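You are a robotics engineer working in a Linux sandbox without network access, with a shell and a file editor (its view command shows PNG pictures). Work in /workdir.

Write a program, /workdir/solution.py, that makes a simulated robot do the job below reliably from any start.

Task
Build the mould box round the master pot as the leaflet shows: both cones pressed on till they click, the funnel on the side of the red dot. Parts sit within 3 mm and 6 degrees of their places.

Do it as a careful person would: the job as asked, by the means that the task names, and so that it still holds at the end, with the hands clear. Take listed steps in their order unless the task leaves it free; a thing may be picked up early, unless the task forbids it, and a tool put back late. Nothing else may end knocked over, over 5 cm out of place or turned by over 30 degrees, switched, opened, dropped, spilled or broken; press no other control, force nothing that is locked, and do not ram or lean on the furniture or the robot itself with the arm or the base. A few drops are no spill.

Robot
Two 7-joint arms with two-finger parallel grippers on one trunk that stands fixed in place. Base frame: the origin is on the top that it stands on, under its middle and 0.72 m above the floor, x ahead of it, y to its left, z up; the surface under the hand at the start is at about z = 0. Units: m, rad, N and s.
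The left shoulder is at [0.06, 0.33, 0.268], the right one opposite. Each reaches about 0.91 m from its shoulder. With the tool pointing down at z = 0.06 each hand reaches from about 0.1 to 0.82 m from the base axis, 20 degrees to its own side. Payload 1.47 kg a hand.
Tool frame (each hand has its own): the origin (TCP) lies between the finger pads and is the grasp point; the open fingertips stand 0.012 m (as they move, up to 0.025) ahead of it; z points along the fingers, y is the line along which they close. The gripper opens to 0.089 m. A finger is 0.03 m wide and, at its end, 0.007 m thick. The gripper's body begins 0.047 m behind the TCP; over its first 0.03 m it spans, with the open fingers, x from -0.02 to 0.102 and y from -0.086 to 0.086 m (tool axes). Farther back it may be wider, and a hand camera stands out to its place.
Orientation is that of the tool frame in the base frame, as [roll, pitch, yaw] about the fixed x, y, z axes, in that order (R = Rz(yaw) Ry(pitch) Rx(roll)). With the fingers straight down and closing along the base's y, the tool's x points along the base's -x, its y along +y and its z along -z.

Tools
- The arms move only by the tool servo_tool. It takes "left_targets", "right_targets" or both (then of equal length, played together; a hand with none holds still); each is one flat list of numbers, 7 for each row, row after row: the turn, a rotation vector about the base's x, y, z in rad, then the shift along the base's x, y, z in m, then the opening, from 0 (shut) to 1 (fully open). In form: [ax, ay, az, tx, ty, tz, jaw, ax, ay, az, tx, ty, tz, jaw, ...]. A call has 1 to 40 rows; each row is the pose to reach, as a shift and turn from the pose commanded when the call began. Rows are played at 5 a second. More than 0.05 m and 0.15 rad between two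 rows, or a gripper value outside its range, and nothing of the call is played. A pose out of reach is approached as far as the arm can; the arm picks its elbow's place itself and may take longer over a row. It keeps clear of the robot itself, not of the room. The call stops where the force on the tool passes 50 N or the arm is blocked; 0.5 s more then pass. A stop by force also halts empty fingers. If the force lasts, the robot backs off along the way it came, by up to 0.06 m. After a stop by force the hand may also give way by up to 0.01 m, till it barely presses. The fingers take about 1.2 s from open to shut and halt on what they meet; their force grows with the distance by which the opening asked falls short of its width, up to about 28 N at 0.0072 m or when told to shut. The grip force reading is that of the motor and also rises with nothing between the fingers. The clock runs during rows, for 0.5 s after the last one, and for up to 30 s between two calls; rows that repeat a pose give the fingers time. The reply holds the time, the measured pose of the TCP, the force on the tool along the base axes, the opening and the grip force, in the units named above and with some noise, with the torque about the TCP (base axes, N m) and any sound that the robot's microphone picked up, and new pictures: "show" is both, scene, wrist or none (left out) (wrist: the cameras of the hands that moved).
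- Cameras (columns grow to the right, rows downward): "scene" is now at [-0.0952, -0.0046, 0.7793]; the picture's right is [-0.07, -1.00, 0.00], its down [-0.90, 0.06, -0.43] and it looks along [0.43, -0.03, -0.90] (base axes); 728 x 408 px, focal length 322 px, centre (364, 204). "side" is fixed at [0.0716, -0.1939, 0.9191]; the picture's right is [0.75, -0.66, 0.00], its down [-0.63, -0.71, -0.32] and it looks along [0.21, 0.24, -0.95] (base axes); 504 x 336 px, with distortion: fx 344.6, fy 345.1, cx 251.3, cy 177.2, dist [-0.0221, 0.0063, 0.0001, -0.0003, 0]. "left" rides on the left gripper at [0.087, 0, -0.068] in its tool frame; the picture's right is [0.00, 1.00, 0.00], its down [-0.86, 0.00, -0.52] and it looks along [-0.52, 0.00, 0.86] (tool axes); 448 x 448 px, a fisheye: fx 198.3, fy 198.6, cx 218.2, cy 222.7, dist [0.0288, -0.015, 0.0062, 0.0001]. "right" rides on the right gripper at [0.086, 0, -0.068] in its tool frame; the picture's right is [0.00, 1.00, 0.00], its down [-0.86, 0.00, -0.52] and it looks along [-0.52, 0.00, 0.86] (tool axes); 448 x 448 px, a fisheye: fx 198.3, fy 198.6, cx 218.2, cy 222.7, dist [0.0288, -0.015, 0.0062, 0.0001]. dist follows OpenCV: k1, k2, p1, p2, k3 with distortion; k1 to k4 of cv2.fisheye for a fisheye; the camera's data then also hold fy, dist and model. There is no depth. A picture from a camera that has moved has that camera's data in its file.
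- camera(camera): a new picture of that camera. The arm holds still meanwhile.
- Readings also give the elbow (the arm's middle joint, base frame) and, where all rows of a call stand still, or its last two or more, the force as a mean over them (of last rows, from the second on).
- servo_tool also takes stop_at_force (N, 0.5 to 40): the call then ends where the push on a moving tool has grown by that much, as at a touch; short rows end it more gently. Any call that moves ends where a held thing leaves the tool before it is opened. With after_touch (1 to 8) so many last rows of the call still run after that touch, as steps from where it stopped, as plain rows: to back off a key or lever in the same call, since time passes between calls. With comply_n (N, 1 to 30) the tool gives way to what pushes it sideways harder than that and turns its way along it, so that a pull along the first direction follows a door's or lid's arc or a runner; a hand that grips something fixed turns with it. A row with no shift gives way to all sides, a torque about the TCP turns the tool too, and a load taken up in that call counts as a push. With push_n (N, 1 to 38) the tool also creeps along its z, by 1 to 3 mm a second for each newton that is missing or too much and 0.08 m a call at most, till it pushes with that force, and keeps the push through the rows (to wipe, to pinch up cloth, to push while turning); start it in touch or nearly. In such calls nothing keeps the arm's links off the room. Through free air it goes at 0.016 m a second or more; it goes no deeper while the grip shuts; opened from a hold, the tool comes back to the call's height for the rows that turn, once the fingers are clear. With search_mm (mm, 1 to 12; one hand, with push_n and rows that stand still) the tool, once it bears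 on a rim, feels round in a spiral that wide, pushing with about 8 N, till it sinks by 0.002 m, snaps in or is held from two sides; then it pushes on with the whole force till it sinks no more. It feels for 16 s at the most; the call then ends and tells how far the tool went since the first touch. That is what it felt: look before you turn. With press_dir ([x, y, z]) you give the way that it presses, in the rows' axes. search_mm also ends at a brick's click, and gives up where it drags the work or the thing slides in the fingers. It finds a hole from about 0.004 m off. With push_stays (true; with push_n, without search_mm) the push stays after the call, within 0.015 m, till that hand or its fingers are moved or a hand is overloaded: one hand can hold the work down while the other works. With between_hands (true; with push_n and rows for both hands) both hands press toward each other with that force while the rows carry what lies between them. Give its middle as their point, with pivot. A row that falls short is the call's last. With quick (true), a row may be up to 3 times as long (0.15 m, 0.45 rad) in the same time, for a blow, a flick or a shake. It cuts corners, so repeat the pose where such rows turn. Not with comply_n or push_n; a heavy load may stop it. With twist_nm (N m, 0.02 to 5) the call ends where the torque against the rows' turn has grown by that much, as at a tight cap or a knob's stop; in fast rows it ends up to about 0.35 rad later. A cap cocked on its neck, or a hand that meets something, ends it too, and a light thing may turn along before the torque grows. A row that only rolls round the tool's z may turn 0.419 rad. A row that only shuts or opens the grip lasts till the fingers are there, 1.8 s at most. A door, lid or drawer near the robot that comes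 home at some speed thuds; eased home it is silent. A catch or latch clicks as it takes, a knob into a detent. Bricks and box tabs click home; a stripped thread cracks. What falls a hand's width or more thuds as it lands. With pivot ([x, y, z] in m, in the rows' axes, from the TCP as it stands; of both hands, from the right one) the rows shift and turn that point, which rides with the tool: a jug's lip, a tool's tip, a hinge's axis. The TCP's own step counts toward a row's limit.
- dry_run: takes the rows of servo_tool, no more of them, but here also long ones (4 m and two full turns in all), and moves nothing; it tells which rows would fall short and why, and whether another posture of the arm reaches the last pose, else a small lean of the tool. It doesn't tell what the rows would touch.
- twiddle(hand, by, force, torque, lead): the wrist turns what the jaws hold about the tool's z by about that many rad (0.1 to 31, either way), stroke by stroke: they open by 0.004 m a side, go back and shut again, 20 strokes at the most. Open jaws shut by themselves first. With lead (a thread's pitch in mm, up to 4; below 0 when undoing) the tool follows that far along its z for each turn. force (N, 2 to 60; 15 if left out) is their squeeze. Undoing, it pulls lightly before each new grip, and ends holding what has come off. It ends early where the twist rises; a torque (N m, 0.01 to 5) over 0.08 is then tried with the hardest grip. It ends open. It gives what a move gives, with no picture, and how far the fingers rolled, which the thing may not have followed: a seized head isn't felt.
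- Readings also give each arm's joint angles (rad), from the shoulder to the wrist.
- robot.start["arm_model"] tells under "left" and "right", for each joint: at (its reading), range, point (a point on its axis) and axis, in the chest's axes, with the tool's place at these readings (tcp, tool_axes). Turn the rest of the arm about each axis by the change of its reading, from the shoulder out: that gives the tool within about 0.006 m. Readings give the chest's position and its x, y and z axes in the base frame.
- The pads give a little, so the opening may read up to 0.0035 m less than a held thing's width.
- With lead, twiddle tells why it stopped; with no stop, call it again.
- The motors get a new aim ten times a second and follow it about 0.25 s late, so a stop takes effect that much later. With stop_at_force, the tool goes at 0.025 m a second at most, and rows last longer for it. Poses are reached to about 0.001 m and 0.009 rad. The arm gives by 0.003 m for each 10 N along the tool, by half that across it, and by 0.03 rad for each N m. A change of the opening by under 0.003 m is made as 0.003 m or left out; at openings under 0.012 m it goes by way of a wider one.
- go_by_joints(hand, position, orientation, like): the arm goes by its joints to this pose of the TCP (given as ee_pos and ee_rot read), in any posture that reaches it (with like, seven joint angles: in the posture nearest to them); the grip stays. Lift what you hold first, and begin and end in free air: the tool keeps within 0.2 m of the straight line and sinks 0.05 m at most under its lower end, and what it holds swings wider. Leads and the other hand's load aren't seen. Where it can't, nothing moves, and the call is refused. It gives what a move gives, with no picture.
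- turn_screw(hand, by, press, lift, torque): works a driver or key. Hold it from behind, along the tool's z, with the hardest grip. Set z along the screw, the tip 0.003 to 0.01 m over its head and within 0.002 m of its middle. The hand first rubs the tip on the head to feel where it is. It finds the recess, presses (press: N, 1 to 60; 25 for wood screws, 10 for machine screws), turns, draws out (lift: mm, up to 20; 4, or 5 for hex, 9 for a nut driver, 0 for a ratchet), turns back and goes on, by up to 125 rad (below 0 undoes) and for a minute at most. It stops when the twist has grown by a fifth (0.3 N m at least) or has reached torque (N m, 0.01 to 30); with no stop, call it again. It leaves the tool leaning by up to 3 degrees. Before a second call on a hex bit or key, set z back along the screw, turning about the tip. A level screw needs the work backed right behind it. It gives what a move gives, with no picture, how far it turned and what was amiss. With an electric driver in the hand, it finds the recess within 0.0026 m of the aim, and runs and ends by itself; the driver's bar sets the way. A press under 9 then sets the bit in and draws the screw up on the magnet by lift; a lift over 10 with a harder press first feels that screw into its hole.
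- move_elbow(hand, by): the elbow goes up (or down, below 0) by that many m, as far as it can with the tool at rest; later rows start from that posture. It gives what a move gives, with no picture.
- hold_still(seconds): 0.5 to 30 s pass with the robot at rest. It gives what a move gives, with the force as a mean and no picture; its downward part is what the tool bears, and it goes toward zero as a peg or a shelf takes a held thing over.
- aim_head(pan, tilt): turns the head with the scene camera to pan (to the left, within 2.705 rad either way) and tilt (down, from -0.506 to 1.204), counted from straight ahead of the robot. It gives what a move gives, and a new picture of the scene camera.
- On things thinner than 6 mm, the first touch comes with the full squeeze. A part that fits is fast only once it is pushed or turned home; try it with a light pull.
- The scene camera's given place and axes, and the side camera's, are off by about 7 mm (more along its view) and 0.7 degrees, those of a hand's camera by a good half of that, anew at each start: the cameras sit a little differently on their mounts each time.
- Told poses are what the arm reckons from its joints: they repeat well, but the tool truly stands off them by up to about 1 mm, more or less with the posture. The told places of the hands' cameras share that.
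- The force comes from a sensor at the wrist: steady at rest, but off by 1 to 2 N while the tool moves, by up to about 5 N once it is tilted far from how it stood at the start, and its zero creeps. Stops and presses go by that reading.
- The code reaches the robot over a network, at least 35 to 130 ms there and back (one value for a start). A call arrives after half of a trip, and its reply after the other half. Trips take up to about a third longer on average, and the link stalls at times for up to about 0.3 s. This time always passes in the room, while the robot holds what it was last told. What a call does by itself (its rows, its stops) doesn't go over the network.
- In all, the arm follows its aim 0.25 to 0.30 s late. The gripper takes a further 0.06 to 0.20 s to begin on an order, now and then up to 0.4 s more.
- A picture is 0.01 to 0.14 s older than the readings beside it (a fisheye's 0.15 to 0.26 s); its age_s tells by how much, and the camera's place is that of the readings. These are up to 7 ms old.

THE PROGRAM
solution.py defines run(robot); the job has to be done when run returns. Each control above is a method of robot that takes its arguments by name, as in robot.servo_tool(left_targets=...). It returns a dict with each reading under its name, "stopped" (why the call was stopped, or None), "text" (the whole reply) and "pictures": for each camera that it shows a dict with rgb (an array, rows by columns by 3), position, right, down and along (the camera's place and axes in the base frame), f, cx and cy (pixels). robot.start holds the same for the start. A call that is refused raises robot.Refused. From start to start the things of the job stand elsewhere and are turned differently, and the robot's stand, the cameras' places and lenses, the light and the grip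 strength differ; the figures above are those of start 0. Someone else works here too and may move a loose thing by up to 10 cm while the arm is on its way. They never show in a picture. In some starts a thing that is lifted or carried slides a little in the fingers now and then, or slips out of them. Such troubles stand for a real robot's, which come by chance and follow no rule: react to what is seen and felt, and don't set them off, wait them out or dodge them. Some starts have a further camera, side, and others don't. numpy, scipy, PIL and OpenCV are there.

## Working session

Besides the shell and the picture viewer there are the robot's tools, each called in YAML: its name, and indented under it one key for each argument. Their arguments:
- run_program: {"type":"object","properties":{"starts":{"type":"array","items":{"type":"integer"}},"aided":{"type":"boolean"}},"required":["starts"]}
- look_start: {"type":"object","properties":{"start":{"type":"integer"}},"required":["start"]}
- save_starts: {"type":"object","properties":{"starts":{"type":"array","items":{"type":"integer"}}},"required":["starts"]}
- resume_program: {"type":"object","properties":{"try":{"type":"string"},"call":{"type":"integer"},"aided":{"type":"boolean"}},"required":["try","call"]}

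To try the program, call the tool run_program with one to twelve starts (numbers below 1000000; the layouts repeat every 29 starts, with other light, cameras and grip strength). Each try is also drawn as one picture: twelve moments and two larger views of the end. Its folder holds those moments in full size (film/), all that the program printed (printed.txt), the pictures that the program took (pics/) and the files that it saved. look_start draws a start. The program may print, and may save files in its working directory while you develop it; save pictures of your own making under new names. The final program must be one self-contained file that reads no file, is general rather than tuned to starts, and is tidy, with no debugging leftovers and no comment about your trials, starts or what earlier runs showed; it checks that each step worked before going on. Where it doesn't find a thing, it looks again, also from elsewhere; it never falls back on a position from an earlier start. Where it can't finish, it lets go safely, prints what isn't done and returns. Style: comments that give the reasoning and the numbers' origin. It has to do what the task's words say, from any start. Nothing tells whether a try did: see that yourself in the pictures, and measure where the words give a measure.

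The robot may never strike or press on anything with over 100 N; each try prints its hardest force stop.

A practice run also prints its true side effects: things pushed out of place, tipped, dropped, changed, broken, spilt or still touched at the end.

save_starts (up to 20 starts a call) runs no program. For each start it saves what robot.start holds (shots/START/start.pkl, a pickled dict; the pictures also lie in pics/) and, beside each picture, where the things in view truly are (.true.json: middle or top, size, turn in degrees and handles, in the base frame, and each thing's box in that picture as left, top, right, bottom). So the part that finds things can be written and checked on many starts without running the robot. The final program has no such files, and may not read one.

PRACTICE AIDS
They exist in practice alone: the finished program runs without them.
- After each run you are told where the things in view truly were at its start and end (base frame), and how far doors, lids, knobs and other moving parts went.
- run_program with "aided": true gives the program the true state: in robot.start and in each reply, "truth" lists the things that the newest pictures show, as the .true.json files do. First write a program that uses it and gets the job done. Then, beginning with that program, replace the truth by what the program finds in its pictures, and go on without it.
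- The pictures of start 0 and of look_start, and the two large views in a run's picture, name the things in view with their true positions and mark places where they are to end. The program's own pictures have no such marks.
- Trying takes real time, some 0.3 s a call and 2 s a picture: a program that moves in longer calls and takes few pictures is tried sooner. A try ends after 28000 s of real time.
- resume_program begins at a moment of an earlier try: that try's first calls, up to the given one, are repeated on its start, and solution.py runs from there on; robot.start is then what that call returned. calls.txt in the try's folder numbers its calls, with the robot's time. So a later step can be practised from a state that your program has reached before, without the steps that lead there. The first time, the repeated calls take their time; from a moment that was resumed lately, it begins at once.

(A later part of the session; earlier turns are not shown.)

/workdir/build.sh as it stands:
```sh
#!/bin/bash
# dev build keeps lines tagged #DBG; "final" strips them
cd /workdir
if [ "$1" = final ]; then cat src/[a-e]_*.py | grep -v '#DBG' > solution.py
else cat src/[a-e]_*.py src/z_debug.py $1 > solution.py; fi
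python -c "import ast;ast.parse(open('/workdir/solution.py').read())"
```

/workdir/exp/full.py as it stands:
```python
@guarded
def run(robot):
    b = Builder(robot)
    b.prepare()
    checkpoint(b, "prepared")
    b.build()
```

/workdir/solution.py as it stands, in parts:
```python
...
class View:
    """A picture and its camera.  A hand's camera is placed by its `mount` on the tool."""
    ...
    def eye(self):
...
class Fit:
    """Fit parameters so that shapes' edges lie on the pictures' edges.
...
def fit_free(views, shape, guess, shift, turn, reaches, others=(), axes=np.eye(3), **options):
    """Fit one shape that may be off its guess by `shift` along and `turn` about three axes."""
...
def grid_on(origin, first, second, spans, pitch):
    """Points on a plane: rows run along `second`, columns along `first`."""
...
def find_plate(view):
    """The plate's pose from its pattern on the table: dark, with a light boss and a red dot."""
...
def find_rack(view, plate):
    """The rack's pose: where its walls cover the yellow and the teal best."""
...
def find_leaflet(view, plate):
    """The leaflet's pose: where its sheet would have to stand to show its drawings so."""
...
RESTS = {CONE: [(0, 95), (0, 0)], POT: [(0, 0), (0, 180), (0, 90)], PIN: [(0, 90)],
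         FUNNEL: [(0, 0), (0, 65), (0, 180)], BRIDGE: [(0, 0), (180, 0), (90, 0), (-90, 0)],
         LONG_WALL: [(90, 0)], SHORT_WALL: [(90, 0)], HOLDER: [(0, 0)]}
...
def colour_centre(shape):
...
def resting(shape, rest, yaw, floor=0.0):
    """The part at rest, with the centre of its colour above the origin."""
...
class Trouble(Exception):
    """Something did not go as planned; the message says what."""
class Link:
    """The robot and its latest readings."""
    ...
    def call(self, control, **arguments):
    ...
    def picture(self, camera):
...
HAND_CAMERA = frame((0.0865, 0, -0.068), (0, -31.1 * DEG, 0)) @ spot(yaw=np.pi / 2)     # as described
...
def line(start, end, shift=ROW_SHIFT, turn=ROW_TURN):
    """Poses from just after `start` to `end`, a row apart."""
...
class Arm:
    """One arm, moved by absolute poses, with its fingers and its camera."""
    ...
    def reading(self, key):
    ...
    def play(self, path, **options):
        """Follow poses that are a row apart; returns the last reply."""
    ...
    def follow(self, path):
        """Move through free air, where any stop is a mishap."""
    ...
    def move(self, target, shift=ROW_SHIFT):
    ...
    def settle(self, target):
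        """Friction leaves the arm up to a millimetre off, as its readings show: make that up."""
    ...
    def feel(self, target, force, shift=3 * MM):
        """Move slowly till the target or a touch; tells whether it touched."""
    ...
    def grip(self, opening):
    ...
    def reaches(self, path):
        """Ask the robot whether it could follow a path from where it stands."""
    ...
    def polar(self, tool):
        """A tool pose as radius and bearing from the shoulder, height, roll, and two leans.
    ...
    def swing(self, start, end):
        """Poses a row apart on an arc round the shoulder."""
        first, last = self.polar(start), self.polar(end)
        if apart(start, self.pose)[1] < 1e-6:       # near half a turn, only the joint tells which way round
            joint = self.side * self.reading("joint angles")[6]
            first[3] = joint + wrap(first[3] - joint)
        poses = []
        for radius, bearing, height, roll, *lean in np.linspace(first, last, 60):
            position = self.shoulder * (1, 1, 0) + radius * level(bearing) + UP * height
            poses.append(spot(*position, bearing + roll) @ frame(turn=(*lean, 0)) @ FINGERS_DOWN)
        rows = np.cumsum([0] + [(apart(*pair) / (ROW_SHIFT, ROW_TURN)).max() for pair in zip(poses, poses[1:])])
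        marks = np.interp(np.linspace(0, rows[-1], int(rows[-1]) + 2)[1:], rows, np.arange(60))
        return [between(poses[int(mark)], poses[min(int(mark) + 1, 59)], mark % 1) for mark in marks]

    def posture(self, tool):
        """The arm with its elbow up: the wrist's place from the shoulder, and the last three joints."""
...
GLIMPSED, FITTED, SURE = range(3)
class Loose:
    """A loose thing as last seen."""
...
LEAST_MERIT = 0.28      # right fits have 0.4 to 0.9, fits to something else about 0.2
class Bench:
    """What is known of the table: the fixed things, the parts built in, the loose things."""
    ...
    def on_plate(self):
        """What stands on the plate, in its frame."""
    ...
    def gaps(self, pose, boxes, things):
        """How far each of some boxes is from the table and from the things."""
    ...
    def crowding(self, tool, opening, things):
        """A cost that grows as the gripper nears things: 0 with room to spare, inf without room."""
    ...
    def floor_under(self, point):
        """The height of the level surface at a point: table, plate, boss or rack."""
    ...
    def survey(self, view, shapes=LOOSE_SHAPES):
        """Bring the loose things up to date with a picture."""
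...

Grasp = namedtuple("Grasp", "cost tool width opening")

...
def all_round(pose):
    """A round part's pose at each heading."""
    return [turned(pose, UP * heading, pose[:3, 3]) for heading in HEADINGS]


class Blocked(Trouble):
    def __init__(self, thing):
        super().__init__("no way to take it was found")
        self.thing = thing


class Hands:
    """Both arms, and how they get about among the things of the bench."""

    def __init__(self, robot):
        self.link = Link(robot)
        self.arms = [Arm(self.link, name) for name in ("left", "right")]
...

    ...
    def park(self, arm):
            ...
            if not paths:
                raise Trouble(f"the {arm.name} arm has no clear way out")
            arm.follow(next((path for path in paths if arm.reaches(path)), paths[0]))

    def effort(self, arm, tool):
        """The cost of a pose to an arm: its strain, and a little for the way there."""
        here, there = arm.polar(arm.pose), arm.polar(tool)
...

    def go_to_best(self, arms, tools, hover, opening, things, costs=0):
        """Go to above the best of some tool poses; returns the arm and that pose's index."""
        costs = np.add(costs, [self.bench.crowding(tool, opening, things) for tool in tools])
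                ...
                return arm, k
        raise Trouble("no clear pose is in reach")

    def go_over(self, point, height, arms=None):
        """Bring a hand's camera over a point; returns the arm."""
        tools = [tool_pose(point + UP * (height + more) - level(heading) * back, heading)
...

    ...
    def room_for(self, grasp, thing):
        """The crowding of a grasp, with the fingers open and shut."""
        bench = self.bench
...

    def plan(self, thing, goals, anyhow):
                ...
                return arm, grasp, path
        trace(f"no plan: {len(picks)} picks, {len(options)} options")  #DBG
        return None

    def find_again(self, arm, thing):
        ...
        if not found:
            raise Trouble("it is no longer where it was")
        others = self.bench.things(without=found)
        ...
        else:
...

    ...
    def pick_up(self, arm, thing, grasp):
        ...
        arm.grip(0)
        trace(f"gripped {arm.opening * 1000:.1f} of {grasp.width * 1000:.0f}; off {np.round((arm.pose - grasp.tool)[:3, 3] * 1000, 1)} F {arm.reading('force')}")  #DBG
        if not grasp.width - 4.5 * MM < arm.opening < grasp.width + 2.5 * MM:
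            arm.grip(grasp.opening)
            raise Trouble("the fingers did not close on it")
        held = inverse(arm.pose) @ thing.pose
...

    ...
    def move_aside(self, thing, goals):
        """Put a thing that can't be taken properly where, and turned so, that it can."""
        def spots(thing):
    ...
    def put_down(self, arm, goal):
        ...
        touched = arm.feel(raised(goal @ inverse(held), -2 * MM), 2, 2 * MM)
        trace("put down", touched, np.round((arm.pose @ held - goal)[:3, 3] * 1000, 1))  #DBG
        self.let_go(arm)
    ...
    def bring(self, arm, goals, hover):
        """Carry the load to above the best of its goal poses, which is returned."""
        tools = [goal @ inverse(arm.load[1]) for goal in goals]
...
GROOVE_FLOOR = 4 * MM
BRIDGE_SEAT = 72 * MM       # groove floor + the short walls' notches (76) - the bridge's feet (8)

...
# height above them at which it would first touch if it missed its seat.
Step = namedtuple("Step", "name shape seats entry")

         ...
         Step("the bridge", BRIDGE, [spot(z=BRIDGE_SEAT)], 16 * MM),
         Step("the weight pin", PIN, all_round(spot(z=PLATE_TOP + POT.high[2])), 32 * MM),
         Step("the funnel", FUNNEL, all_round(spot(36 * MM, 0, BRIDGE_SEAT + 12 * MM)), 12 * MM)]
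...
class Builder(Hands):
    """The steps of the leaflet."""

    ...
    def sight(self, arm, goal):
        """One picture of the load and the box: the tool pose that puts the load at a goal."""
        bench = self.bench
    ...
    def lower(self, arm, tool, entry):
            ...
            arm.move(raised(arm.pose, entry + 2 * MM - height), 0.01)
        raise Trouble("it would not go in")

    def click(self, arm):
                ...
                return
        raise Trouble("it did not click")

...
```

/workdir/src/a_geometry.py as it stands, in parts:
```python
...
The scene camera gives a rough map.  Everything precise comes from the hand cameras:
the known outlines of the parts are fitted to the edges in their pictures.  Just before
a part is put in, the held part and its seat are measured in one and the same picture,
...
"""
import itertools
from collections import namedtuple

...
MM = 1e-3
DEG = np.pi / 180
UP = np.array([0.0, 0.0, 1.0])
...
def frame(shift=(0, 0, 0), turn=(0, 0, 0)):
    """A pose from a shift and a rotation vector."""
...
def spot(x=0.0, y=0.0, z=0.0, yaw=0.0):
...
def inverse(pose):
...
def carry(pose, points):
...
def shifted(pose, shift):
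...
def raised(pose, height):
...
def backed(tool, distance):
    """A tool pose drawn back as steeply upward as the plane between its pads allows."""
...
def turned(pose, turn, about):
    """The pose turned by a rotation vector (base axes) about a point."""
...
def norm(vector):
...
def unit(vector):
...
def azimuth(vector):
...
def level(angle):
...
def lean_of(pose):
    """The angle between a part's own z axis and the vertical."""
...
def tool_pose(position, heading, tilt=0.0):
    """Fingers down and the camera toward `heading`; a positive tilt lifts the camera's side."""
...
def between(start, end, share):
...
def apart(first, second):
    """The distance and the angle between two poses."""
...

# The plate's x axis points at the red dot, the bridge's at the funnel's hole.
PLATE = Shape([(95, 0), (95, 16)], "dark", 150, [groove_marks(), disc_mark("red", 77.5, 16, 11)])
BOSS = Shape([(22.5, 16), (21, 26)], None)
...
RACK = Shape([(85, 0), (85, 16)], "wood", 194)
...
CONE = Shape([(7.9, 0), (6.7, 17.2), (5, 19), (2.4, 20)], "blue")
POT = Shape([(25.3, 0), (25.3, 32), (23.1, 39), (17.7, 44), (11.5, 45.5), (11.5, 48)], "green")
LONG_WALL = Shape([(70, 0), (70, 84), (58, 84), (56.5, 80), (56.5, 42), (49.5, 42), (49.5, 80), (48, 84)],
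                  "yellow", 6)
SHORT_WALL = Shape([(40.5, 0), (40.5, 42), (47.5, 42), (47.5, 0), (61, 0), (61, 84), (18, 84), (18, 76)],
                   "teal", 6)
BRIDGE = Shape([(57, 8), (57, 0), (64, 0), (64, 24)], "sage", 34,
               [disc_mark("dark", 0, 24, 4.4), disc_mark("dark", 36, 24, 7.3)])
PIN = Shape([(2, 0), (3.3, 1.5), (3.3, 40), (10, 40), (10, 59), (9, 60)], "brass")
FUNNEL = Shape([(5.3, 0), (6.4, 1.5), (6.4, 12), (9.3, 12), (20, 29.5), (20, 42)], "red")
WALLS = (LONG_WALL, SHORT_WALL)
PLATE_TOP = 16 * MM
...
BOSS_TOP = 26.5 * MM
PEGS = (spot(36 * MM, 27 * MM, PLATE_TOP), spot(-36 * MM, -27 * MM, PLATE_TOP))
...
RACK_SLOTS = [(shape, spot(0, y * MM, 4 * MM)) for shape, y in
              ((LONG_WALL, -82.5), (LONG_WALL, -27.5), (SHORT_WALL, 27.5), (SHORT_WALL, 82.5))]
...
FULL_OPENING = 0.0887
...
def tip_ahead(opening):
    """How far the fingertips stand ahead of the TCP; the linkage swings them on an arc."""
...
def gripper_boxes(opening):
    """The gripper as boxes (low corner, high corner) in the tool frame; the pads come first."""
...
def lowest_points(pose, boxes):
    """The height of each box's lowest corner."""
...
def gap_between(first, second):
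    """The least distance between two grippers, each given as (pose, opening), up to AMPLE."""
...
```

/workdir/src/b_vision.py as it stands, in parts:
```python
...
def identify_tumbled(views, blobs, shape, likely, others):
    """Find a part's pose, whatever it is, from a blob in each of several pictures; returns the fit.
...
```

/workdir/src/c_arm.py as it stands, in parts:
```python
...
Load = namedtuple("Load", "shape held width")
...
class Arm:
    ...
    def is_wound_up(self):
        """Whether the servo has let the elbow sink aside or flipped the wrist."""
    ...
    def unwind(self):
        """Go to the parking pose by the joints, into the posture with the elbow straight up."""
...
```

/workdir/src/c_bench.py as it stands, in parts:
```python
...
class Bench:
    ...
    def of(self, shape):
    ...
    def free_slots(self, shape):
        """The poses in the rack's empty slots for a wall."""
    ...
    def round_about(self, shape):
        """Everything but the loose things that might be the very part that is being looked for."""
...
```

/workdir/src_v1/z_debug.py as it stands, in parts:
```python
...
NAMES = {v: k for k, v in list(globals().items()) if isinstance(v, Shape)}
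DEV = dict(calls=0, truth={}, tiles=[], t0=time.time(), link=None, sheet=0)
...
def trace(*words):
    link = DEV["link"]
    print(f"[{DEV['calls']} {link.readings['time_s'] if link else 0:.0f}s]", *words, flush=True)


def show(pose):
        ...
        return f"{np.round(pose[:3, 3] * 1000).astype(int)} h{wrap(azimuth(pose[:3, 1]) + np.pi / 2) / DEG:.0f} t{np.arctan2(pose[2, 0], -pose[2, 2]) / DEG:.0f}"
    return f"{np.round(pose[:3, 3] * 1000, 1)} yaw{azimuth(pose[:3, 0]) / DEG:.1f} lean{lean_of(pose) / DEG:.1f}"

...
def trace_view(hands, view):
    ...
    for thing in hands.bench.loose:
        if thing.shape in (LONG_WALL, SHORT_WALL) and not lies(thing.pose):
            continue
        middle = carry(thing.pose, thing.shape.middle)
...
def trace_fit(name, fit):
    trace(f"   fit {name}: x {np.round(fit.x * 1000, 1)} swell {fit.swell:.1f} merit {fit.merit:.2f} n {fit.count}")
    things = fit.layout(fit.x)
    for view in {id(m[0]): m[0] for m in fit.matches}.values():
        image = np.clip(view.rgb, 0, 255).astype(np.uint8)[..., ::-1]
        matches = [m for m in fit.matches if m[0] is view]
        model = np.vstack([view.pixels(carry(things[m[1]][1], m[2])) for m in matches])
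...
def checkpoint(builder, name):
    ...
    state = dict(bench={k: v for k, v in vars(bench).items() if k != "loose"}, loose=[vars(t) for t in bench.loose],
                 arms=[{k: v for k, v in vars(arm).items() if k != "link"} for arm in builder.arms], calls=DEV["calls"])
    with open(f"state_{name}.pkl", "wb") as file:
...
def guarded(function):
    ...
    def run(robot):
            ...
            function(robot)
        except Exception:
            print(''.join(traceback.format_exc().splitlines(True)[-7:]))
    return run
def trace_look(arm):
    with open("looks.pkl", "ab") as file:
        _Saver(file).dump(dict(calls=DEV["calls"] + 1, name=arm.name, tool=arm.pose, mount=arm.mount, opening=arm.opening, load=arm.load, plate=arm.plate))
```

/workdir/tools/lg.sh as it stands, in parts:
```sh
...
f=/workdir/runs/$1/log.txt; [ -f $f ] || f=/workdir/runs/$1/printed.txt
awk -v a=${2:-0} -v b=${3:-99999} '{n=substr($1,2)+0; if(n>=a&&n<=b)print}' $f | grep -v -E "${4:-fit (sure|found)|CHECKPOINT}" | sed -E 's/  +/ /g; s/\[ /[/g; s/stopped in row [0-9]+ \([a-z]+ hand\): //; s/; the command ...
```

```bash
cd /workdir && cat > src/d_hands.py <<'E'


# --------------------------------------------------------------------------- ways to take a part

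# Where the pads pinch a part: the point (x, z) between them, the part's axis along which they
# close, and the width there (mm).  First those with which it can be built in, then those that
# only serve to move it aside or to hand it over.
PINCHES = {CONE: ([(0, 10, "y", 15)], []),
           POT: ([(0, 24, "y", 51)], []),
           PIN: ([(0, 50, "y", 20)], [(0, 18, "y", 6.6)]),
           FUNNEL: ([(0, 36, "y", 40)], []),
           BRIDGE: ([(x, 16, "y", 34) for x in (0, 15, -15, 30, -30)], [(x, 16, "z", 16) for x in (20, -20)]),
           LONG_WALL: ([(x, 70, "y", 6) for x in (0, 15, -15, 28, -28)],
                       [(0, 14, "y", 6), (58, 20, "y", 6), (-58, 20, "y", 6), (20, 42, "z", 84), (-20, 42, "z", 84)]),
           SHORT_WALL: ([(x, 64, "y", 6) for x in (0, 12, -12, 26, -26)],
                        [(0, 14, "y", 6), (49, 63, "y", 6), (-49, 63, "y", 6), (28, 42, "z", 84), (-28, 42, "z", 84)])}
# That point's place on the pads (along their x and back from the tip, mm) and the tilts of the
# tool (degrees, the best first), for a part that stands, or lies and is to be stood up.
STANDING = {CONE: (0, 4, [0, 15]), LONG_WALL: (0, 12, [0, 20, -15, 40]), SHORT_WALL: (0, 10, [0, 20, -15, 40])}
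LYING = {CONE: (-10, 6, [-5, 0, 5]), PIN: (-7, 8, [-13, -7, 0, 7]), FUNNEL: (0, 9, [-10, 0, -20, 10]),
         POT: (0, 12, [-20, -10, -28])}
HEADINGS = np.arange(0, 360, 15) * DEG
SPARE = 16 * MM         # the open fingers leave this much more than a part's width
HOVER = 0.06            # from here a hand looks at the part before it goes down to it

Grasp = namedtuple("Grasp", "cost tool width opening")


def lies(pose):
    return abs(pose[2, 2]) < 0.7


def closing_lines(shape, pose, axis, anyhow):
    """The directions along which the fingers may close; a steep one would put a finger underneath."""
    if shape is CONE and anyhow:        # it is about as long as it is thick
        return map(level, HEADINGS)
    if shape.spun:
        lines = [pose[:3, :3] @ level(angle) for angle in HEADINGS]
    else:
        lines = [sign * pose[:3, "xyz".index(axis)] for sign in (1, -1)]
    return [line for line in lines if abs(line[2]) < (0.85 if not shape.spun else 0.3 if anyhow else 0.2)]


def grasps(shape, pose, floor, anyhow=False):
    """Ways to take a part as it rests; `anyhow` adds those with which it can't be built in."""
    best_pad, from_tip, tilts = (LYING if lies(pose) else STANDING).get(shape, (0, 9, [0, 20, -15, 40]))
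    pinches, pads = PINCHES[shape][0], [best_pad]
    if anyhow:
        pinches, best_pad, tilts = pinches + PINCHES[shape][1], 0, [0, 25, -15, 45]
        pads = [0, 4, -4, 8, -8, 12, -12] if shape is CONE else [0, 9, -9]
    for x, z, axis, width in pinches:
        point, width = carry(pose, np.array([x, 0, z]) * MM), width * MM
        for across in closing_lines(shape, pose, axis, anyhow):
            if shape is CONE and anyhow:
                width = np.ptp(carry(pose, shape.ridges[:, 0]) @ across)
            down = unit(across * across[2] - UP)
            square = frame(point, Rotation.from_matrix(np.array([np.cross(across, down), across, down]).T).as_rotvec())
            for (rank, tilt), pad in itertools.product(enumerate(tilts), pads):
                tool = square @ frame(turn=(0, tilt * DEG, 0)) @ frame((-pad * MM, 0, from_tip * MM - tip_ahead(width)))
                cost = 0.5 * rank + abs(x) / 25 + abs(pad - best_pad) / 20 + 4 * abs(across[2])
                for spare, extra in ((SPARE, 0), (SPARE / 2, 1.5)):
                    opening = min(width + spare, FULL_OPENING)
                    tips = min(lowest_points(tool, gripper_boxes(gap)[:2]).min() for gap in (width, opening))
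                    lift = max(0, floor + 1.5 * MM - tips) / -down[2]
                    if lift < (from_tip - 3 * shape.spun) * MM:     # the pads must pass a round part's middle
                        yield Grasp(cost + extra, backed(tool, lift), width, opening)


def takeovers(shape, giver, width):
    """The grasps, in a part's frame, that keep clear of a gripper that holds it."""
    for grasp in sorted(grasps(shape, np.eye(4), -1), key=lambda grasp: grasp.cost):
        if grasp.opening > grasp.width + 0.9 * SPARE and all(
                gap_between((raised(grasp.tool, back), grasp.opening), (giver, width + 6 * MM)) > 3.5 * MM
                for back in (0, 0.015, 0.03, 0.05)):
            yield grasp


def all_round(pose):
    """A round part's pose at each heading."""
    return [turned(pose, UP * heading, pose[:3, 3]) for heading in HEADINGS]


# --------------------------------------------------------------------------- getting about

class Mover:
    """Both arms, and how they get about among the things of the bench."""

    def __init__(self, robot):
        self.link = Link(robot)
        self.arms = [Arm(self.link, name) for name in ("left", "right")]
        self.bench = Bench()

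    def other(self, arm):
        return self.arms[arm is self.arms[0]]

    def is_clear(self, tool, opening, load, things):
        bodies = [(tool, gripper_boxes(opening))] + ([(tool @ load.held, load.shape.box)] if load else [])
        return all(self.bench.gaps(*body, things).min() >= 0.012 for body in bodies)

    def routes(self, arm, start, end, opening, load, things):
        """Clear ways to a pose, as low as may be: straight up, round the shoulder, straight down."""
        lowest = max(start[2, 3], end[2, 3])
        for detour in (False, True):
            for height in np.arange(lowest, max(lowest, 0.36) + 0.01, 0.025):
                corners = [raised(pose, height - pose[2, 3]) for pose in (start, end)]
                if detour:      # out in front, well away from the trunk
                    corners.insert(1, tool_pose((0.33, 0.1 * arm.side, height), -0.7 * arm.side))
                arc = [pose for pair in zip(corners, corners[1:]) for pose in arm.swing(*pair)]
                if all(self.is_clear(pose, opening, load, things) for pose in arc):
                    # The corners are repeated, as the arm lags and would cut them.
                    yield [*line(start, corners[0]), corners[0], *arc, corners[-1], *line(corners[-1], end)]
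                    break

    def way_to(self, arm, end, opening, things, *then):
        """A clear path to a pose from which the arm could also follow some further paths, or None."""
        return next((path for path in self.routes(arm, arm.pose, end, opening, arm.load, things)
                     if arm.reaches(path, *then)), None)

    def park(self, arm):
        if apart(arm.pose, arm.park)[0] > 0.02:
            path = self.way_to(arm, arm.park, arm.opening, self.bench.things())
            if path:
                arm.follow(path)
            else:
                arm.feel(raised(arm.pose, max(0, 0.3 - arm.pose[2, 3])), 10, 5 * MM)
                if arm.pose[2, 3] < 0.2:
                    raise Trouble(f"the {arm.name} arm has no clear way out")
        if apart(arm.pose, arm.park)[0] > 0.02 or arm.is_wound_up():
            trace("unwind", arm.name, arm.reading("joint angles"))  #DBG
            arm.unwind()

    def make_way(self, arm):
        """One arm works at a time, and it begins in a plain posture."""
        self.park(self.other(arm))
        if not arm.load and arm.is_wound_up():
            self.park(arm)

    def effort(self, arm, tool):
        """The cost of a pose to an arm: its strain, and a little for the way there."""
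        here, there = arm.polar(arm.pose), arm.polar(tool)
        return arm.strain(tool) + 0.2 * abs(here[3] - there[3]) + 1.5 * apart(arm.pose, tool)[0]

    def go_to_best(self, arms, tools, hover, opening, costs=0):
        """Go to above the best of some tool poses; returns the arm and that pose's index."""
        things = self.bench.things()
        costs = np.add(costs, [self.bench.crowding(tool, opening, things) for tool in tools])
        options = [(self.effort(arm, tool) + costs[k], k, arm) for arm in arms for k, tool in enumerate(tools)]
        for cost, k, arm in sorted(options, key=lambda option: option[0])[:24]:
            if cost < np.inf:
                self.make_way(arm)
                above = raised(tools[k], hover)
                path = self.way_to(arm, above, opening, things, line(above, tools[k]))
                if path:
                    arm.follow(path)
                    return arm, k
        raise Trouble("no clear pose is in reach")

    def go_over(self, point, height):
        """Bring a hand's camera over a point; returns the arm."""
        tools = [tool_pose(point + UP * (height + more) - level(heading) * 0.065, heading)
                 for heading in HEADINGS[::2] for more in (0, 0.04, 0.08)]
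        return self.go_to_best(self.arms, tools, 0, FULL_OPENING, [0, 2, 4] * 12)[0]

    def look(self, arm):
        view = arm.look()
        self.bench.survey(view)
        trace_view(self, view)  #DBG
        return view

    def look_round(self, arm, point, height):
        """Pictures of a point from three sides, or as many as can be reached."""
        views, bearing = [], azimuth(point - arm.shoulder)
        for roll, rise in ((1.7, 0), (0, 0.05), (-1.7, 0)):
            tools = [tool_pose(point + UP * (height + rise + more) - level(heading) * 0.02, heading)
                     for heading in bearing + roll + np.array([0, 0.3, -0.3]) for more in (0, 0.04)]
            with contextlib.suppress(Trouble):
                self.go_to_best([arm], tools, 0, FULL_OPENING, [0, 2] * 3)
                views.append(arm.look())
        return views


# --------------------------------------------------------------------------- finding parts

class Finder(Mover):
    """Finds a part and makes sure how it lies."""

    def __init__(self, robot):
        super().__init__(robot)
        self.mirages = []       # places where a close look showed no such part

    def searches(self, shape):
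        """Look farther each time: with the scene camera, then with the hands all over the table."""
        yield
        self.bench.tumbled.add(shape)
        for arm in self.arms:
            self.park(arm)
        self.bench.survey(View(self.link.picture("scene")))
        yield
        middle = self.bench.plate[:3, 3]
        for point in [middle, *(np.array([x, middle[1] + y, 0]) for x, side in ((0.17, 1), (0.42, -1))
                                for y in np.array([-0.33, -0.11, 0.11, 0.33]) * side)]:
            with contextlib.suppress(Trouble):
                self.look(self.go_over(point, 0.16))
            yield
        self.mirages = []

    def locate(self, shape):
        """The part of a kind to take next: one that has fallen, else a well known one near the plate."""
        bench = self.bench
        sign = 1 if shape in bench.tumbled else -1
        for _ in self.searches(shape):
            things = [thing for thing in bench.of(shape)
                      if thing.grade == SURE or all(norm(thing.centre - place) > 0.02 for place in self.mirages)]
            if things:
                return min(things, key=lambda thing: (sign * (thing.grade > (FITTED if sign > 0 else GLIMPSED)),
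                                                      norm(thing.centre - bench.plate[:3, 3])))
        raise Trouble("it was not found")

    def examine(self, thing, seats):
        """Make sure of a thing by a look from above; of one that may have tumbled, from all sides."""
        bench, shape = self.bench, thing.shape
        if thing.grade == SURE:
            return thing
        height = 0.12 if shape in WALLS else 0.06
        for more in (0, 0.03):
            arm = self.go_over(thing.centre, height + more)
            view = self.look(arm)
            near = [other for other in bench.of(shape) if other.grade < SURE or norm(other.centre - view.eye) < 0.22]
            if not near:
                raise Trouble("it is no longer where it was")
            thing = min(near, key=lambda other: norm(other.centre - thing.centre) + (other.grade == SURE) * (shape in bench.tumbled))
            if thing.grade == SURE:
                return thing
            if shape in bench.tumbled and unit(view.eye - thing.centre)[2] > 0.9:
                break
        views, blobs = [], []
        for view in [view, *self.look_round(arm, thing.centre, height + 0.02)]:
            line_of_sight = unit(thing.centre - view.eye)
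            near = [blob for blob in bench.blobs(view, shape)
                    if norm(np.cross(blob - view.eye, line_of_sight)).min() < 0.6 * shape.radius + 0.015]
            if near:
                views.append(view)
                blobs.append(np.vstack(near))
        likely = [*seats, *bench.free_slots(shape), *([thing.pose] if thing.grade == FITTED else [])]
        likely = [pose for pose in likely if norm(carry(pose, colour_centre(shape)) - thing.centre) < 0.08]
        fit = identify_tumbled(views, blobs, shape, likely, bench.round_about(shape)) if len(views) > 1 else None
        if fit: trace_fit("tumbled", fit)  #DBG
        if not fit or fit.merit < LEAST_MERIT * 0.7:
            self.mirages.append(thing.centre)
            bench.loose.remove(thing)
            raise Trouble("it could not be made out")
        thing.pose, thing.grade = fit.pose, SURE
        bench.loose = [other for other in bench.loose if other.grade > GLIMPSED
                       or norm(other.centre - thing.centre) > shape.radius or other.shape is not shape]
        bench.tumbled.discard(shape)
        trace_view(self, view)  #DBG
        return thing


# --------------------------------------------------------------------------- taking and carrying

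MEETING = np.array([0.33, 0, 0.24])     # where the hands meet: clear of trunk, box and leaflet


class Hands(Finder):
    """Takes parts, carries them, and puts them down."""

    def __init__(self, robot):
        super().__init__(robot)
        self.failed = []        # the tool poses of grasps that came to nothing

    def room_for(self, grasp, thing):
        """The crowding of a grasp, with the fingers open and shut."""
        bench = self.bench
        cost = bench.crowding(grasp.tool, grasp.opening, bench.things())
        if cost < np.inf and bench.crowding(grasp.tool, grasp.width, bench.things(without=thing)) == np.inf:
            return np.inf
        return cost + 2 * sum((apart(grasp.tool, tool) < (0.006, 0.2)).all() for tool in self.failed)

    def options(self, thing, goals, anyhow):
        """(cost, arm, grasp, the tool's pose at a goal), the best first.  Without goals, a hand-over follows."""
        bench, others = self.bench, self.bench.things(without=thing)
        picks = [(grasp.cost + room + self.effort(arm, grasp.tool), arm, grasp)
                 for grasp in grasps(thing.shape, thing.pose, bench.floor_under(thing.centre), anyhow)
                 for room in [self.room_for(grasp, thing)] if room < np.inf for arm in self.arms]
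        picks.sort(key=lambda pick: pick[0])
        trace(f"   {len(picks)} picks")  #DBG
        if not goals:
            return ((cost, arm, grasp, None) for cost, arm, grasp in picks[:200]
                    if any(takeovers(thing.shape, inverse(thing.pose) @ grasp.tool, grasp.width)))
        options, rooms = [], {}
        for (cost, arm, grasp), goal in itertools.product(picks[:80], goals):
            place = goal @ inverse(thing.pose) @ grasp.tool
            key = arm, np.round(place, 3).tobytes()
            if key not in rooms:        # from below, the camera would not see the seat
                rooms[key] = np.inf if place[2, 0] < -0.5 else bench.crowding(place, grasp.width + SPARE, others)
                rooms[key] += arm.strain(place) if rooms[key] < np.inf else 0
            if rooms[key] < np.inf:
                options.append((cost + rooms[key] + 0.1 * apart(grasp.tool, place)[1], arm, grasp, place))
        return sorted(options, key=lambda option: option[0])

    def plan(self, thing, goals, anyhow):
        """The best way to take a thing: the arm, the grasp, and the path to above it; or None.

        The robot is asked about the whole errand, as the way to one pose decides the posture
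        in which the arm goes on to the next.
        """
        things, others = self.bench.things(), self.bench.things(without=thing)
        refused = []
        for cost, arm, grasp, place in self.options(thing, goals, anyhow):
            if any(other is arm and (apart(pose, tool) < (0.015, 0.25)).all()
                   for other, pose in refused for tool in (grasp.tool, place) if tool is not None):
                continue
            self.make_way(arm)
            above = backed(grasp.tool, HOVER)
            dip = line(above, grasp.tool), line(grasp.tool, raised(above, 0.04))
            free = all(self.bench.crowding(backed(grasp.tool, back), grasp.opening, things) < np.inf
                       for back in (0.01, 0.025, HOVER))
            path = free and self.way_to(arm, above, grasp.opening, things, *dip)
            if path and (place is None or any(
                    arm.reaches(path, *dip, onward, line(onward[-1], place))
                    for onward in self.routes(arm, dip[1][-1], raised(place, HOVER), grasp.width,
                                              Load(thing.shape, inverse(grasp.tool) @ thing.pose, 0), others))):
                trace(f"plan {arm.name} cost {cost:.1f} pick {show(grasp.tool)} open {grasp.opening * 1000:.0f} place {show(place)} refused {len(refused)}")  #DBG
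                return arm, grasp, path
            refused.append((arm, place if path else grasp.tool))
            if len(refused) > 24:
                break
        trace(f"no plan: refused {len(refused)}")  #DBG
        return None

    def take(self, thing, goals, anyhow=False):
        """Pick a thing up in a way that suits one of the goal poses; returns the arm, or None if there is none."""
        plan = self.plan(thing, goals, anyhow)
        if not plan:
            return None
        arm, grasp, path = plan
        arm.jaw = grasp.opening / FULL_OPENING
        arm.follow(path)
        tool = self.refine(arm, thing) @ grasp.tool
        self.failed.append(tool)
        thing.grade = GLIMPSED      # till it is in the hand: a grasp that fails may have moved it
        arm.move(backed(tool, HOVER))
        self.close_on(arm, thing.shape, thing.pose, grasp._replace(tool=tool), backed(tool, 3 * MM))
        self.failed.pop()
        self.bench.loose.remove(thing)
        arm.move(backed(arm.pose, 0.04), 0.015)
        return arm

    def refine(self, arm, thing):
        """Measure a thing from just above its grasp; returns the correction of its pose."""
        view, shape, before = arm.look(), thing.shape, thing.pose
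        if shape in WALLS:      # in the rack it may lean a little
            freedom = dict(shift=(0.003, 0.003, 0.001 if lies(before) else 0.0003), turn=(0.02, 0.003, 0.02),
                           axes=before[:3, :3], creases=True)
        else:
            freedom = dict(shift=(0.003, 0.003, 0), turn=(0, 0, 0.01))
        fit = fit_free([view], shape, before, reaches=[7, 4, 3, 2 if shape in WALLS else 3],
                       others=self.bench.things(without=thing), **freedom)
        trace_fit("found", fit)  #DBG
        if fit.merit < LEAST_MERIT or fit.count < 12:
            thing.grade = GLIMPSED
        thing.pose = fit.pose
        self.bench.survey(view)
        if thing.grade < SURE or thing not in self.bench.loose:
            raise Trouble("it is not as it was")
        return fit.pose @ inverse(before)

    def close_on(self, arm, shape, pose, grasp, near):
        """Feel the way to a grasp, by way of a pose near it, and shut the fingers."""
        if arm.feel(near, 4, 5 * MM):
            raise Trouble("the fingers touched something on the way to it")
        arm.settle(near)
        arm.feel(grasp.tool, 3)
        arm.grip(0)
        trace(f"gripped {arm.opening * 1000:.1f} of {grasp.width * 1000:.0f}; off {np.round((arm.pose - grasp.tool)[:3, 3] * 1000, 1)} F {arm.reading('force')}")  #DBG
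        # The pads give by up to 3.5 mm, and a cone that is taken askew turns straight.
        if not (15 * MM if shape is CONE else grasp.width) - 4.5 * MM < arm.opening < grasp.width + 2.5 * MM:
            arm.grip(grasp.opening)
            raise Trouble("the fingers did not close on it")
        held = inverse(arm.pose) @ pose
        held[1, 3] -= carry(inverse(arm.pose), grasp.tool[:3, 3])[1]      # the fingers centre what they take
        arm.load = Load(shape, held, arm.opening)

    def bring(self, arm, goals, hover):
        """Carry the load to above the best of its goal poses, which is returned."""
        tools = [goal @ inverse(arm.load.held) for goal in goals]
        return goals[self.go_to_best([arm], tools, hover, min(arm.opening + SPARE, FULL_OPENING))[1]]

    def let_go(self, arm, pose):
        """Leave the load at a pose and rise from it; returns it as a loose thing."""
        thing, arm.load = Loose(arm.load.shape, pose), None
        self.bench.loose.append(thing)
        arm.grip(arm.opening + SPARE)
        arm.move(backed(arm.pose, 0.025), 0.01)
        arm.move(raised(arm.pose, HOVER - 0.025))
        return thing

    def put_down(self, arm, goals):
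        """Set the load down gently at one of some poses."""
        goal = self.bring(arm, goals, 0.02)
        touched = arm.feel(raised(goal @ inverse(arm.load.held), -2 * MM), 2, 2 * MM)
        trace("put down", touched, np.round((arm.pose @ arm.load.held - goal)[:3, 3] * 1000, 1))  #DBG
        self.let_go(arm, goal)
        self.look(arm)

    def free_spot(self, shape, pose, without=None):
        """A part's pose, at each heading, where the table has the most room and both arms reach well."""
        bench, centre = self.bench, carry(pose, colour_centre(shape))
        points = np.vstack([carry(place, other.skin[::3]) for other, place in bench.things(without)])
        spots = grid_on((0, bench.plate[1, 3], 0), level(0), level(np.pi / 2), ((0.16, 0.5), (-0.38, 0.1)), 0.02)
        spots = spots[norm(spots - centre) > 0.03]
        room = np.minimum(cKDTree(points[:, :2]).query(spots[:, :2])[0], shape.radius + 0.06)
        target = spots[(room - 0.1 * norm(spots - (0.33, 0, 0))).argmax()]
        pose = shifted(pose, target - (*centre[:2], carry(pose, shape.ridges[:, 0])[:, 2].min()))
        return [turned(pose, UP * heading, target) for heading in HEADINGS]

    def move_aside(self, thing):
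        """Put a thing that can't be taken properly where, and turned so, that it can."""
        poses = self.free_spot(thing.shape, thing.pose, thing)
        others = self.bench.things(without=thing)
        costs = [min((grasp.cost + self.bench.crowding(grasp.tool, grasp.opening, others)
                      + min(arm.strain(grasp.tool) for arm in self.arms)
                      for grasp in grasps(thing.shape, pose, 0) if grasp.tool[:3, 0] @ pose[:3, 2] > -0.7),
                     default=0) for pose in poses]
        goals = [pose for pose, cost in zip(poses, costs) if cost <= min(costs) + 1]
        arm = self.take(thing, goals, anyhow=True)
        if arm:
            self.put_down(arm, goals)
        return bool(arm)

    def meetings(self, giver, goals):
        """(the giver's pose, the part's pose, the taker's grasp in the part's frame), the best first."""
        taker, (shape, held, width), things = self.other(giver), giver.load, self.bench.things()
        takes = []
        for grasp in itertools.islice(takeovers(shape, inverse(held), width), 12):
            takes.append((grasp.cost + min(taker.strain(goal @ grasp.tool)
                                           + self.bench.crowding(goal @ grasp.tool, grasp.opening, things)
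                                           for goal in goals), grasp))
        options = []
        for heading, tilt, roll in itertools.product(HEADINGS, (0, 45, 90), (0, 45, -45, 90, -90)):
            giving = tool_pose(MEETING, heading, tilt * DEG) @ frame(turn=(roll * DEG, 0, 0))
            strain = giver.strain(giving)
            if strain > 2 or giving[1, 2] * giver.side > 0.1 or not self.is_clear(giving, width, giver.load, things):
                continue
            for cost, grasp in takes:       # each hand comes from its own side, and not from below
                taking = giving @ held @ grasp.tool
                if taking[1, 2] * taker.side < 0.1 and taking[2, 2] < 0.2:
                    cost += strain + taker.strain(taking) + giving[2, 2] + taking[2, 2]
                    options.append((cost, giving, giving @ held, grasp))
        return [option[1:] for option in sorted(options, key=lambda option: option[0]) if option[0] < np.inf]

    def hand_over(self, giver, goals):
        """Pass the load to the other hand, which takes it the right way up; returns that arm."""
        taker, shape, things = self.other(giver), giver.load.shape, self.bench.things()
        for giving, pose, grasp in self.meetings(giver, goals)[:24]:
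            path = self.way_to(giver, giving, giver.opening, things)
            if not path:
                continue
            giver.follow(path)
            before = pose @ raised(grasp.tool, 0.08)
            path = self.way_to(taker, before, grasp.opening, [*things, (shape, pose)], line(before, pose @ grasp.tool))
            if path:
                break
        else:
            raise Trouble("the hands can't meet")
        trace("meeting", show(giving), show(pose @ grasp.tool))  #DBG
        taker.jaw = grasp.opening / FULL_OPENING
        taker.follow(path)
        fit = fit_free([giver.look(), taker.look()], shape, pose, 0.003, 0.05, [10, 6, 4, 3])
        trace_fit("handed", fit)  #DBG
        pose = fit.pose if fit.merit > LEAST_MERIT else pose
        taker.move(pose @ raised(grasp.tool, 0.05))
        self.close_on(taker, shape, pose, grasp._replace(tool=pose @ grasp.tool), pose @ raised(grasp.tool, 3 * MM))
        giver.load = None
        giver.grip(giver.opening + SPARE)
        giver.move(giver.pose @ spot(z=-0.05), 0.01)
        giver.move(giver.pose @ spot(z=-0.05))
        return taker
E
cat > src/e_job.py <<'E'


# --------------------------------------------------------------------------- the job

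GROOVE_FLOOR = 4 * MM
BRIDGE_SEAT = 72 * MM       # groove floor + the short walls' notches (76) - the bridge's feet (8)

# A step of the leaflet: the part, its poses in the plate's frame (any one will do), and the
# height above them at which it would first touch if it missed its seat.
Step = namedtuple("Step", "name shape seats entry")


def either_way(pose):
    return [pose, pose @ spot(yaw=np.pi)]


STEPS = [Step("the first cone", CONE, all_round(PEGS[0]), 8 * MM),
         Step("the second cone", CONE, all_round(PEGS[1]), 8 * MM),
         Step("the pot", POT, all_round(spot(z=PLATE_TOP)), 11 * MM),
         Step("the first long wall", LONG_WALL, either_way(spot(0, 44 * MM, GROOVE_FLOOR)), 12 * MM),
         Step("the second long wall", LONG_WALL, either_way(spot(0, -44 * MM, GROOVE_FLOOR)), 12 * MM),
         Step("the first short wall", SHORT_WALL, either_way(spot(53 * MM, 0, GROOVE_FLOOR, np.pi / 2)), 84 * MM),
         Step("the second short wall", SHORT_WALL, either_way(spot(-53 * MM, 0, GROOVE_FLOOR, np.pi / 2)), 84 * MM),
         Step("the bridge", BRIDGE, [spot(z=BRIDGE_SEAT)], 16 * MM),
         Step("the weight pin", PIN, all_round(spot(z=PLATE_TOP + POT.high[2])), 32 * MM),
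         Step("the funnel", FUNNEL, all_round(spot(36 * MM, 0, BRIDGE_SEAT + 12 * MM)), 12 * MM)]
MOVES_A_STEP = 12       # looking again, moving aside and trying anew all count

# Where a part that has caught on an edge is tried next: two rings round the aim.
PECKS = [np.zeros(3), *(level(k * 120 * DEG + turn) * 1.2 * MM for turn in (0, 60 * DEG) for k in range(3)),
         *(level(k * 144 * DEG) * 2.6 * MM for k in range(5))]


def is_at(shape, pose, seat):
    """Within the task's 3 mm and 6 degrees, less a margin for the measurement."""
    shift, turn = apart(pose @ frame(shape.middle), seat @ frame(shape.middle))
    return shift < 2.5 * MM and (norm(pose[:3, 2] - seat[:3, 2]) if shape.spun else turn) < 4.5 * DEG


class Builder(Hands):
    """The steps of the leaflet."""

    def overviews(self):
        """Pictures of the whole table: from the head as it is, from the head aimed anew, from the hands."""
        yield View(self.link.picture("scene"))
        for pan in (0.0, 0.4):
            yield View(self.link.call("aim_head", pan=pan, tilt=1.1)["pictures"]["scene"])
        for arm in self.arms:
            self.go_to_best([arm], [tool_pose((0.26, 0.1 * arm.side, 0.34), 0)], 0, FULL_OPENING)
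            yield arm.look()

    def prepare(self):
        """Map the table and calibrate the hands' cameras."""
        bench = self.bench
        for arm in self.arms:
            arm.move(raised(arm.pose, 0.36 - arm.pose[2, 3]))
            self.park(arm)
        for overview in self.overviews():
            plate = find_plate(overview)
            rack = None if plate is None else find_rack(overview, plate)
            if rack is not None:
                bench.plate, bench.rack, bench.leaflet = plate, rack, find_leaflet(overview, plate)
                if bench.leaflet is not None:
                    break
        if bench.rack is None:
            raise Trouble("the plate and the rack of walls were not found")
        trace("scene", show(bench.plate), show(bench.rack), show(bench.leaflet))  #DBG
        bench.loose = [Loose(shape, bench.rack @ slot, SURE) for shape, slot in RACK_SLOTS]
        views, plates = zip(*(self.calibrate(arm) for arm in self.arms))
        views, plate = sum(views, []), between(*plates, 0.5)
        # The overview is off by up to 2 cm; the plate, now measured, tells by how much.
        shift = frame(plate[:3, 3] - bench.plate[:3, 3])
        overview.pose, bench.plate, bench.rack = shift @ overview.pose, plate, shift @ bench.rack
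        if bench.leaflet is not None:
            bench.leaflet = shift @ bench.leaflet
        self.measure_rack(views)
        for view in (overview, *views):
            bench.survey(view)
        trace_view(self, view)  #DBG

    def calibrate(self, arm):
        """Find the camera's true mount from three sides of the plate; returns the views and the plate."""
        for height in (0.12, 0.15):
            views = self.look_round(arm, self.bench.plate[:3, 3], height)
            guess = next((plate for plate in map(find_plate, views) if plate is not None), self.bench.plate)
            fit = Fit(views, lambda x: [(PLATE, guess @ spot(x[0], x[1], 0, x[2]))],
                      [0.02, 0.02, 0.1, 0.005, 0.005, 0.008, 0.008, 0.008, 0.008], [14, 10, 6, 4, 3, 2, 2],
                      [(BOSS, guess)], lambda x: HAND_CAMERA @ frame(x[3:6], x[6:]))
            trace(f"calibrated {arm.name} {len(views)}", show(fit.pose), np.round(fit.x * 1000, 1), f"{fit.merit:.2f}")  #DBG
            if len(views) > 1 and fit.merit > 0.5:
                arm.mount = fit.lens(fit.x)
                return views, fit.pose
        raise Trouble(f"the {arm.name} hand's camera does not make out the plate")

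    def measure_rack(self, views):
        bench = self.bench
        fit = Fit(views, lambda x: [(shape, bench.rack @ spot(x[0], x[1], 0, x[2]) @ slot) for shape, slot in RACK_SLOTS],
                  [0.01, 0.01, 0.05], [10, 7, 4, 3, 2], [(RACK, bench.rack)])
        bench.rack = bench.rack @ spot(fit.x[0], fit.x[1], 0, fit.x[2])
        bench.loose = [Loose(shape, bench.rack @ slot, SURE) for shape, slot in RACK_SLOTS]
        trace("rack", show(bench.rack), f"{fit.merit:.2f}")  #DBG

    def measure_load(self, arm, view):
        """The fit of the held part.  One picture can't tell a slide down from a shift sideways
        well, so a slide is only believed where it is too large for an error of the grasp."""
        shape, tool = arm.load.shape, arm.pose
        guess, axes = tool @ arm.load.held, tool[:3, :3]
        middle = carry(guess, shape.middle)

        def layout(x):
            return [(shape, shifted(turned(guess, axes @ x[3:6], middle), axes @ x[:3] - UP * x[6]))]

        depth, pitch = (0.0002, 0.01) if shape.spun else (0.002, 0.03)
        fit = Fit([view], layout, [0.0005, 0.001, depth / 4, 0.004, pitch, 0.01, 0.008], [14, 9, 6, 4, 3],
                  creases=not shape.spun)
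        if fit.x[6] > 3 * MM and fit.merit > LEAST_MERIT:
            trace_fit("SLID", fit)  #DBG
            arm.load = arm.load._replace(held=inverse(tool) @ fit.pose)
            return fit
        return Fit([view], layout, [0.003, 0.001, depth, 0.004, pitch, 0.01, 1e-6], [8, 6, 4, 3], creases=not shape.spun)

    def sight(self, arm, goal):
        """One picture of the load and the box: the tool pose that puts the load at a goal."""
        bench, view = self.bench, arm.look()
        load = self.measure_load(arm, view)
        trace_fit("held", load)  #DBG
        if load.merit < LEAST_MERIT:
            raise Trouble("it has shifted in the fingers")
        box = [(PLATE, np.eye(4)), *(part for part in bench.built.values() if not part[0].spun)]
        others = [(other, bench.plate @ seat) for other, seat in bench.on_plate() if other.spun]
        plate = Fit([view], lambda x: [(part, bench.plate @ frame(x[:3], x[3:]) @ seat) for part, seat in box],
                    [0.001] * 3 + [0.003, 0.003, 0.006], [4, 3, 2], [*others, (arm.load.shape, load.pose)])
        trace_fit("plate", plate)  #DBG
        return plate.pose @ inverse(bench.plate) @ goal @ inverse(load.pose) @ arm.pose

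    def insert(self, arm, goals, entry):
        """Let the load down into a seat, trying round about where it catches; returns the seat."""
        goal = self.bring(arm, goals, entry + 16 * MM)
        arm.feel(raised(self.sight(arm, goal), entry + 4 * MM), 3, 5 * MM)
        for peck in PECKS:
            tool = self.sight(arm, goal)
            aim = shifted(tool, peck)
            arm.settle(raised(aim, entry + 3 * MM))
            # A wall's groove is tight and may need a firm push; the pads hold about 20 N.
            for force in (3, 10):
                arm.feel(raised(aim, -6 * MM), force)
                height = arm.pose[2, 3] - tool[2, 3]
                trace(f"DEPTH {NAMES[arm.load.shape]} {force} N {np.round((arm.pose - tool)[:3, 3] * 1000, 1)}")  #DBG
                if height < 4 * MM:
                    return goal
            arm.move(raised(arm.pose, max(entry - height, 0) + 4 * MM), 0.01)
        raise Trouble("it would not go in")

    def press_home(self, arm):
        """A cone clicks at 9 to 20 N; the arm gives by 0.3 mm for each of them."""
        for force in (15, 20, 28):
            if not self.link.clicked:
                arm.play(line(arm.pose, raised(arm.pose, -force * 0.5 * MM), 2 * MM), stop_at_force=force)
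                trace("press", force, self.link.clicked, arm.reading("force"))  #DBG
        if not self.link.clicked:
            raise Trouble("it did not click")

    def leave_in(self, arm, seat):
        """Let go of the load in its seat, and see that it has stayed there; returns it."""
        thing = self.let_go(arm, seat)
        fit = fit_free([arm.look()], thing.shape, seat, 0.001, 0.01, [4, 3, 2], self.bench.things(without=thing),
                       creases=not thing.shape.spun)
        trace_fit("seated", fit)  #DBG
        if fit.merit < 0.45:
            raise Trouble("it is not seen in its place")
        thing.grade = SURE
        return thing

    def fetch(self, thing, goals):
        """The arm that holds a thing ready for a goal, or None if it had to be put elsewhere first."""
        shape, lean = thing.shape, lean_of(thing.pose) / DEG
        if shape is CONE and lies(thing.pose):
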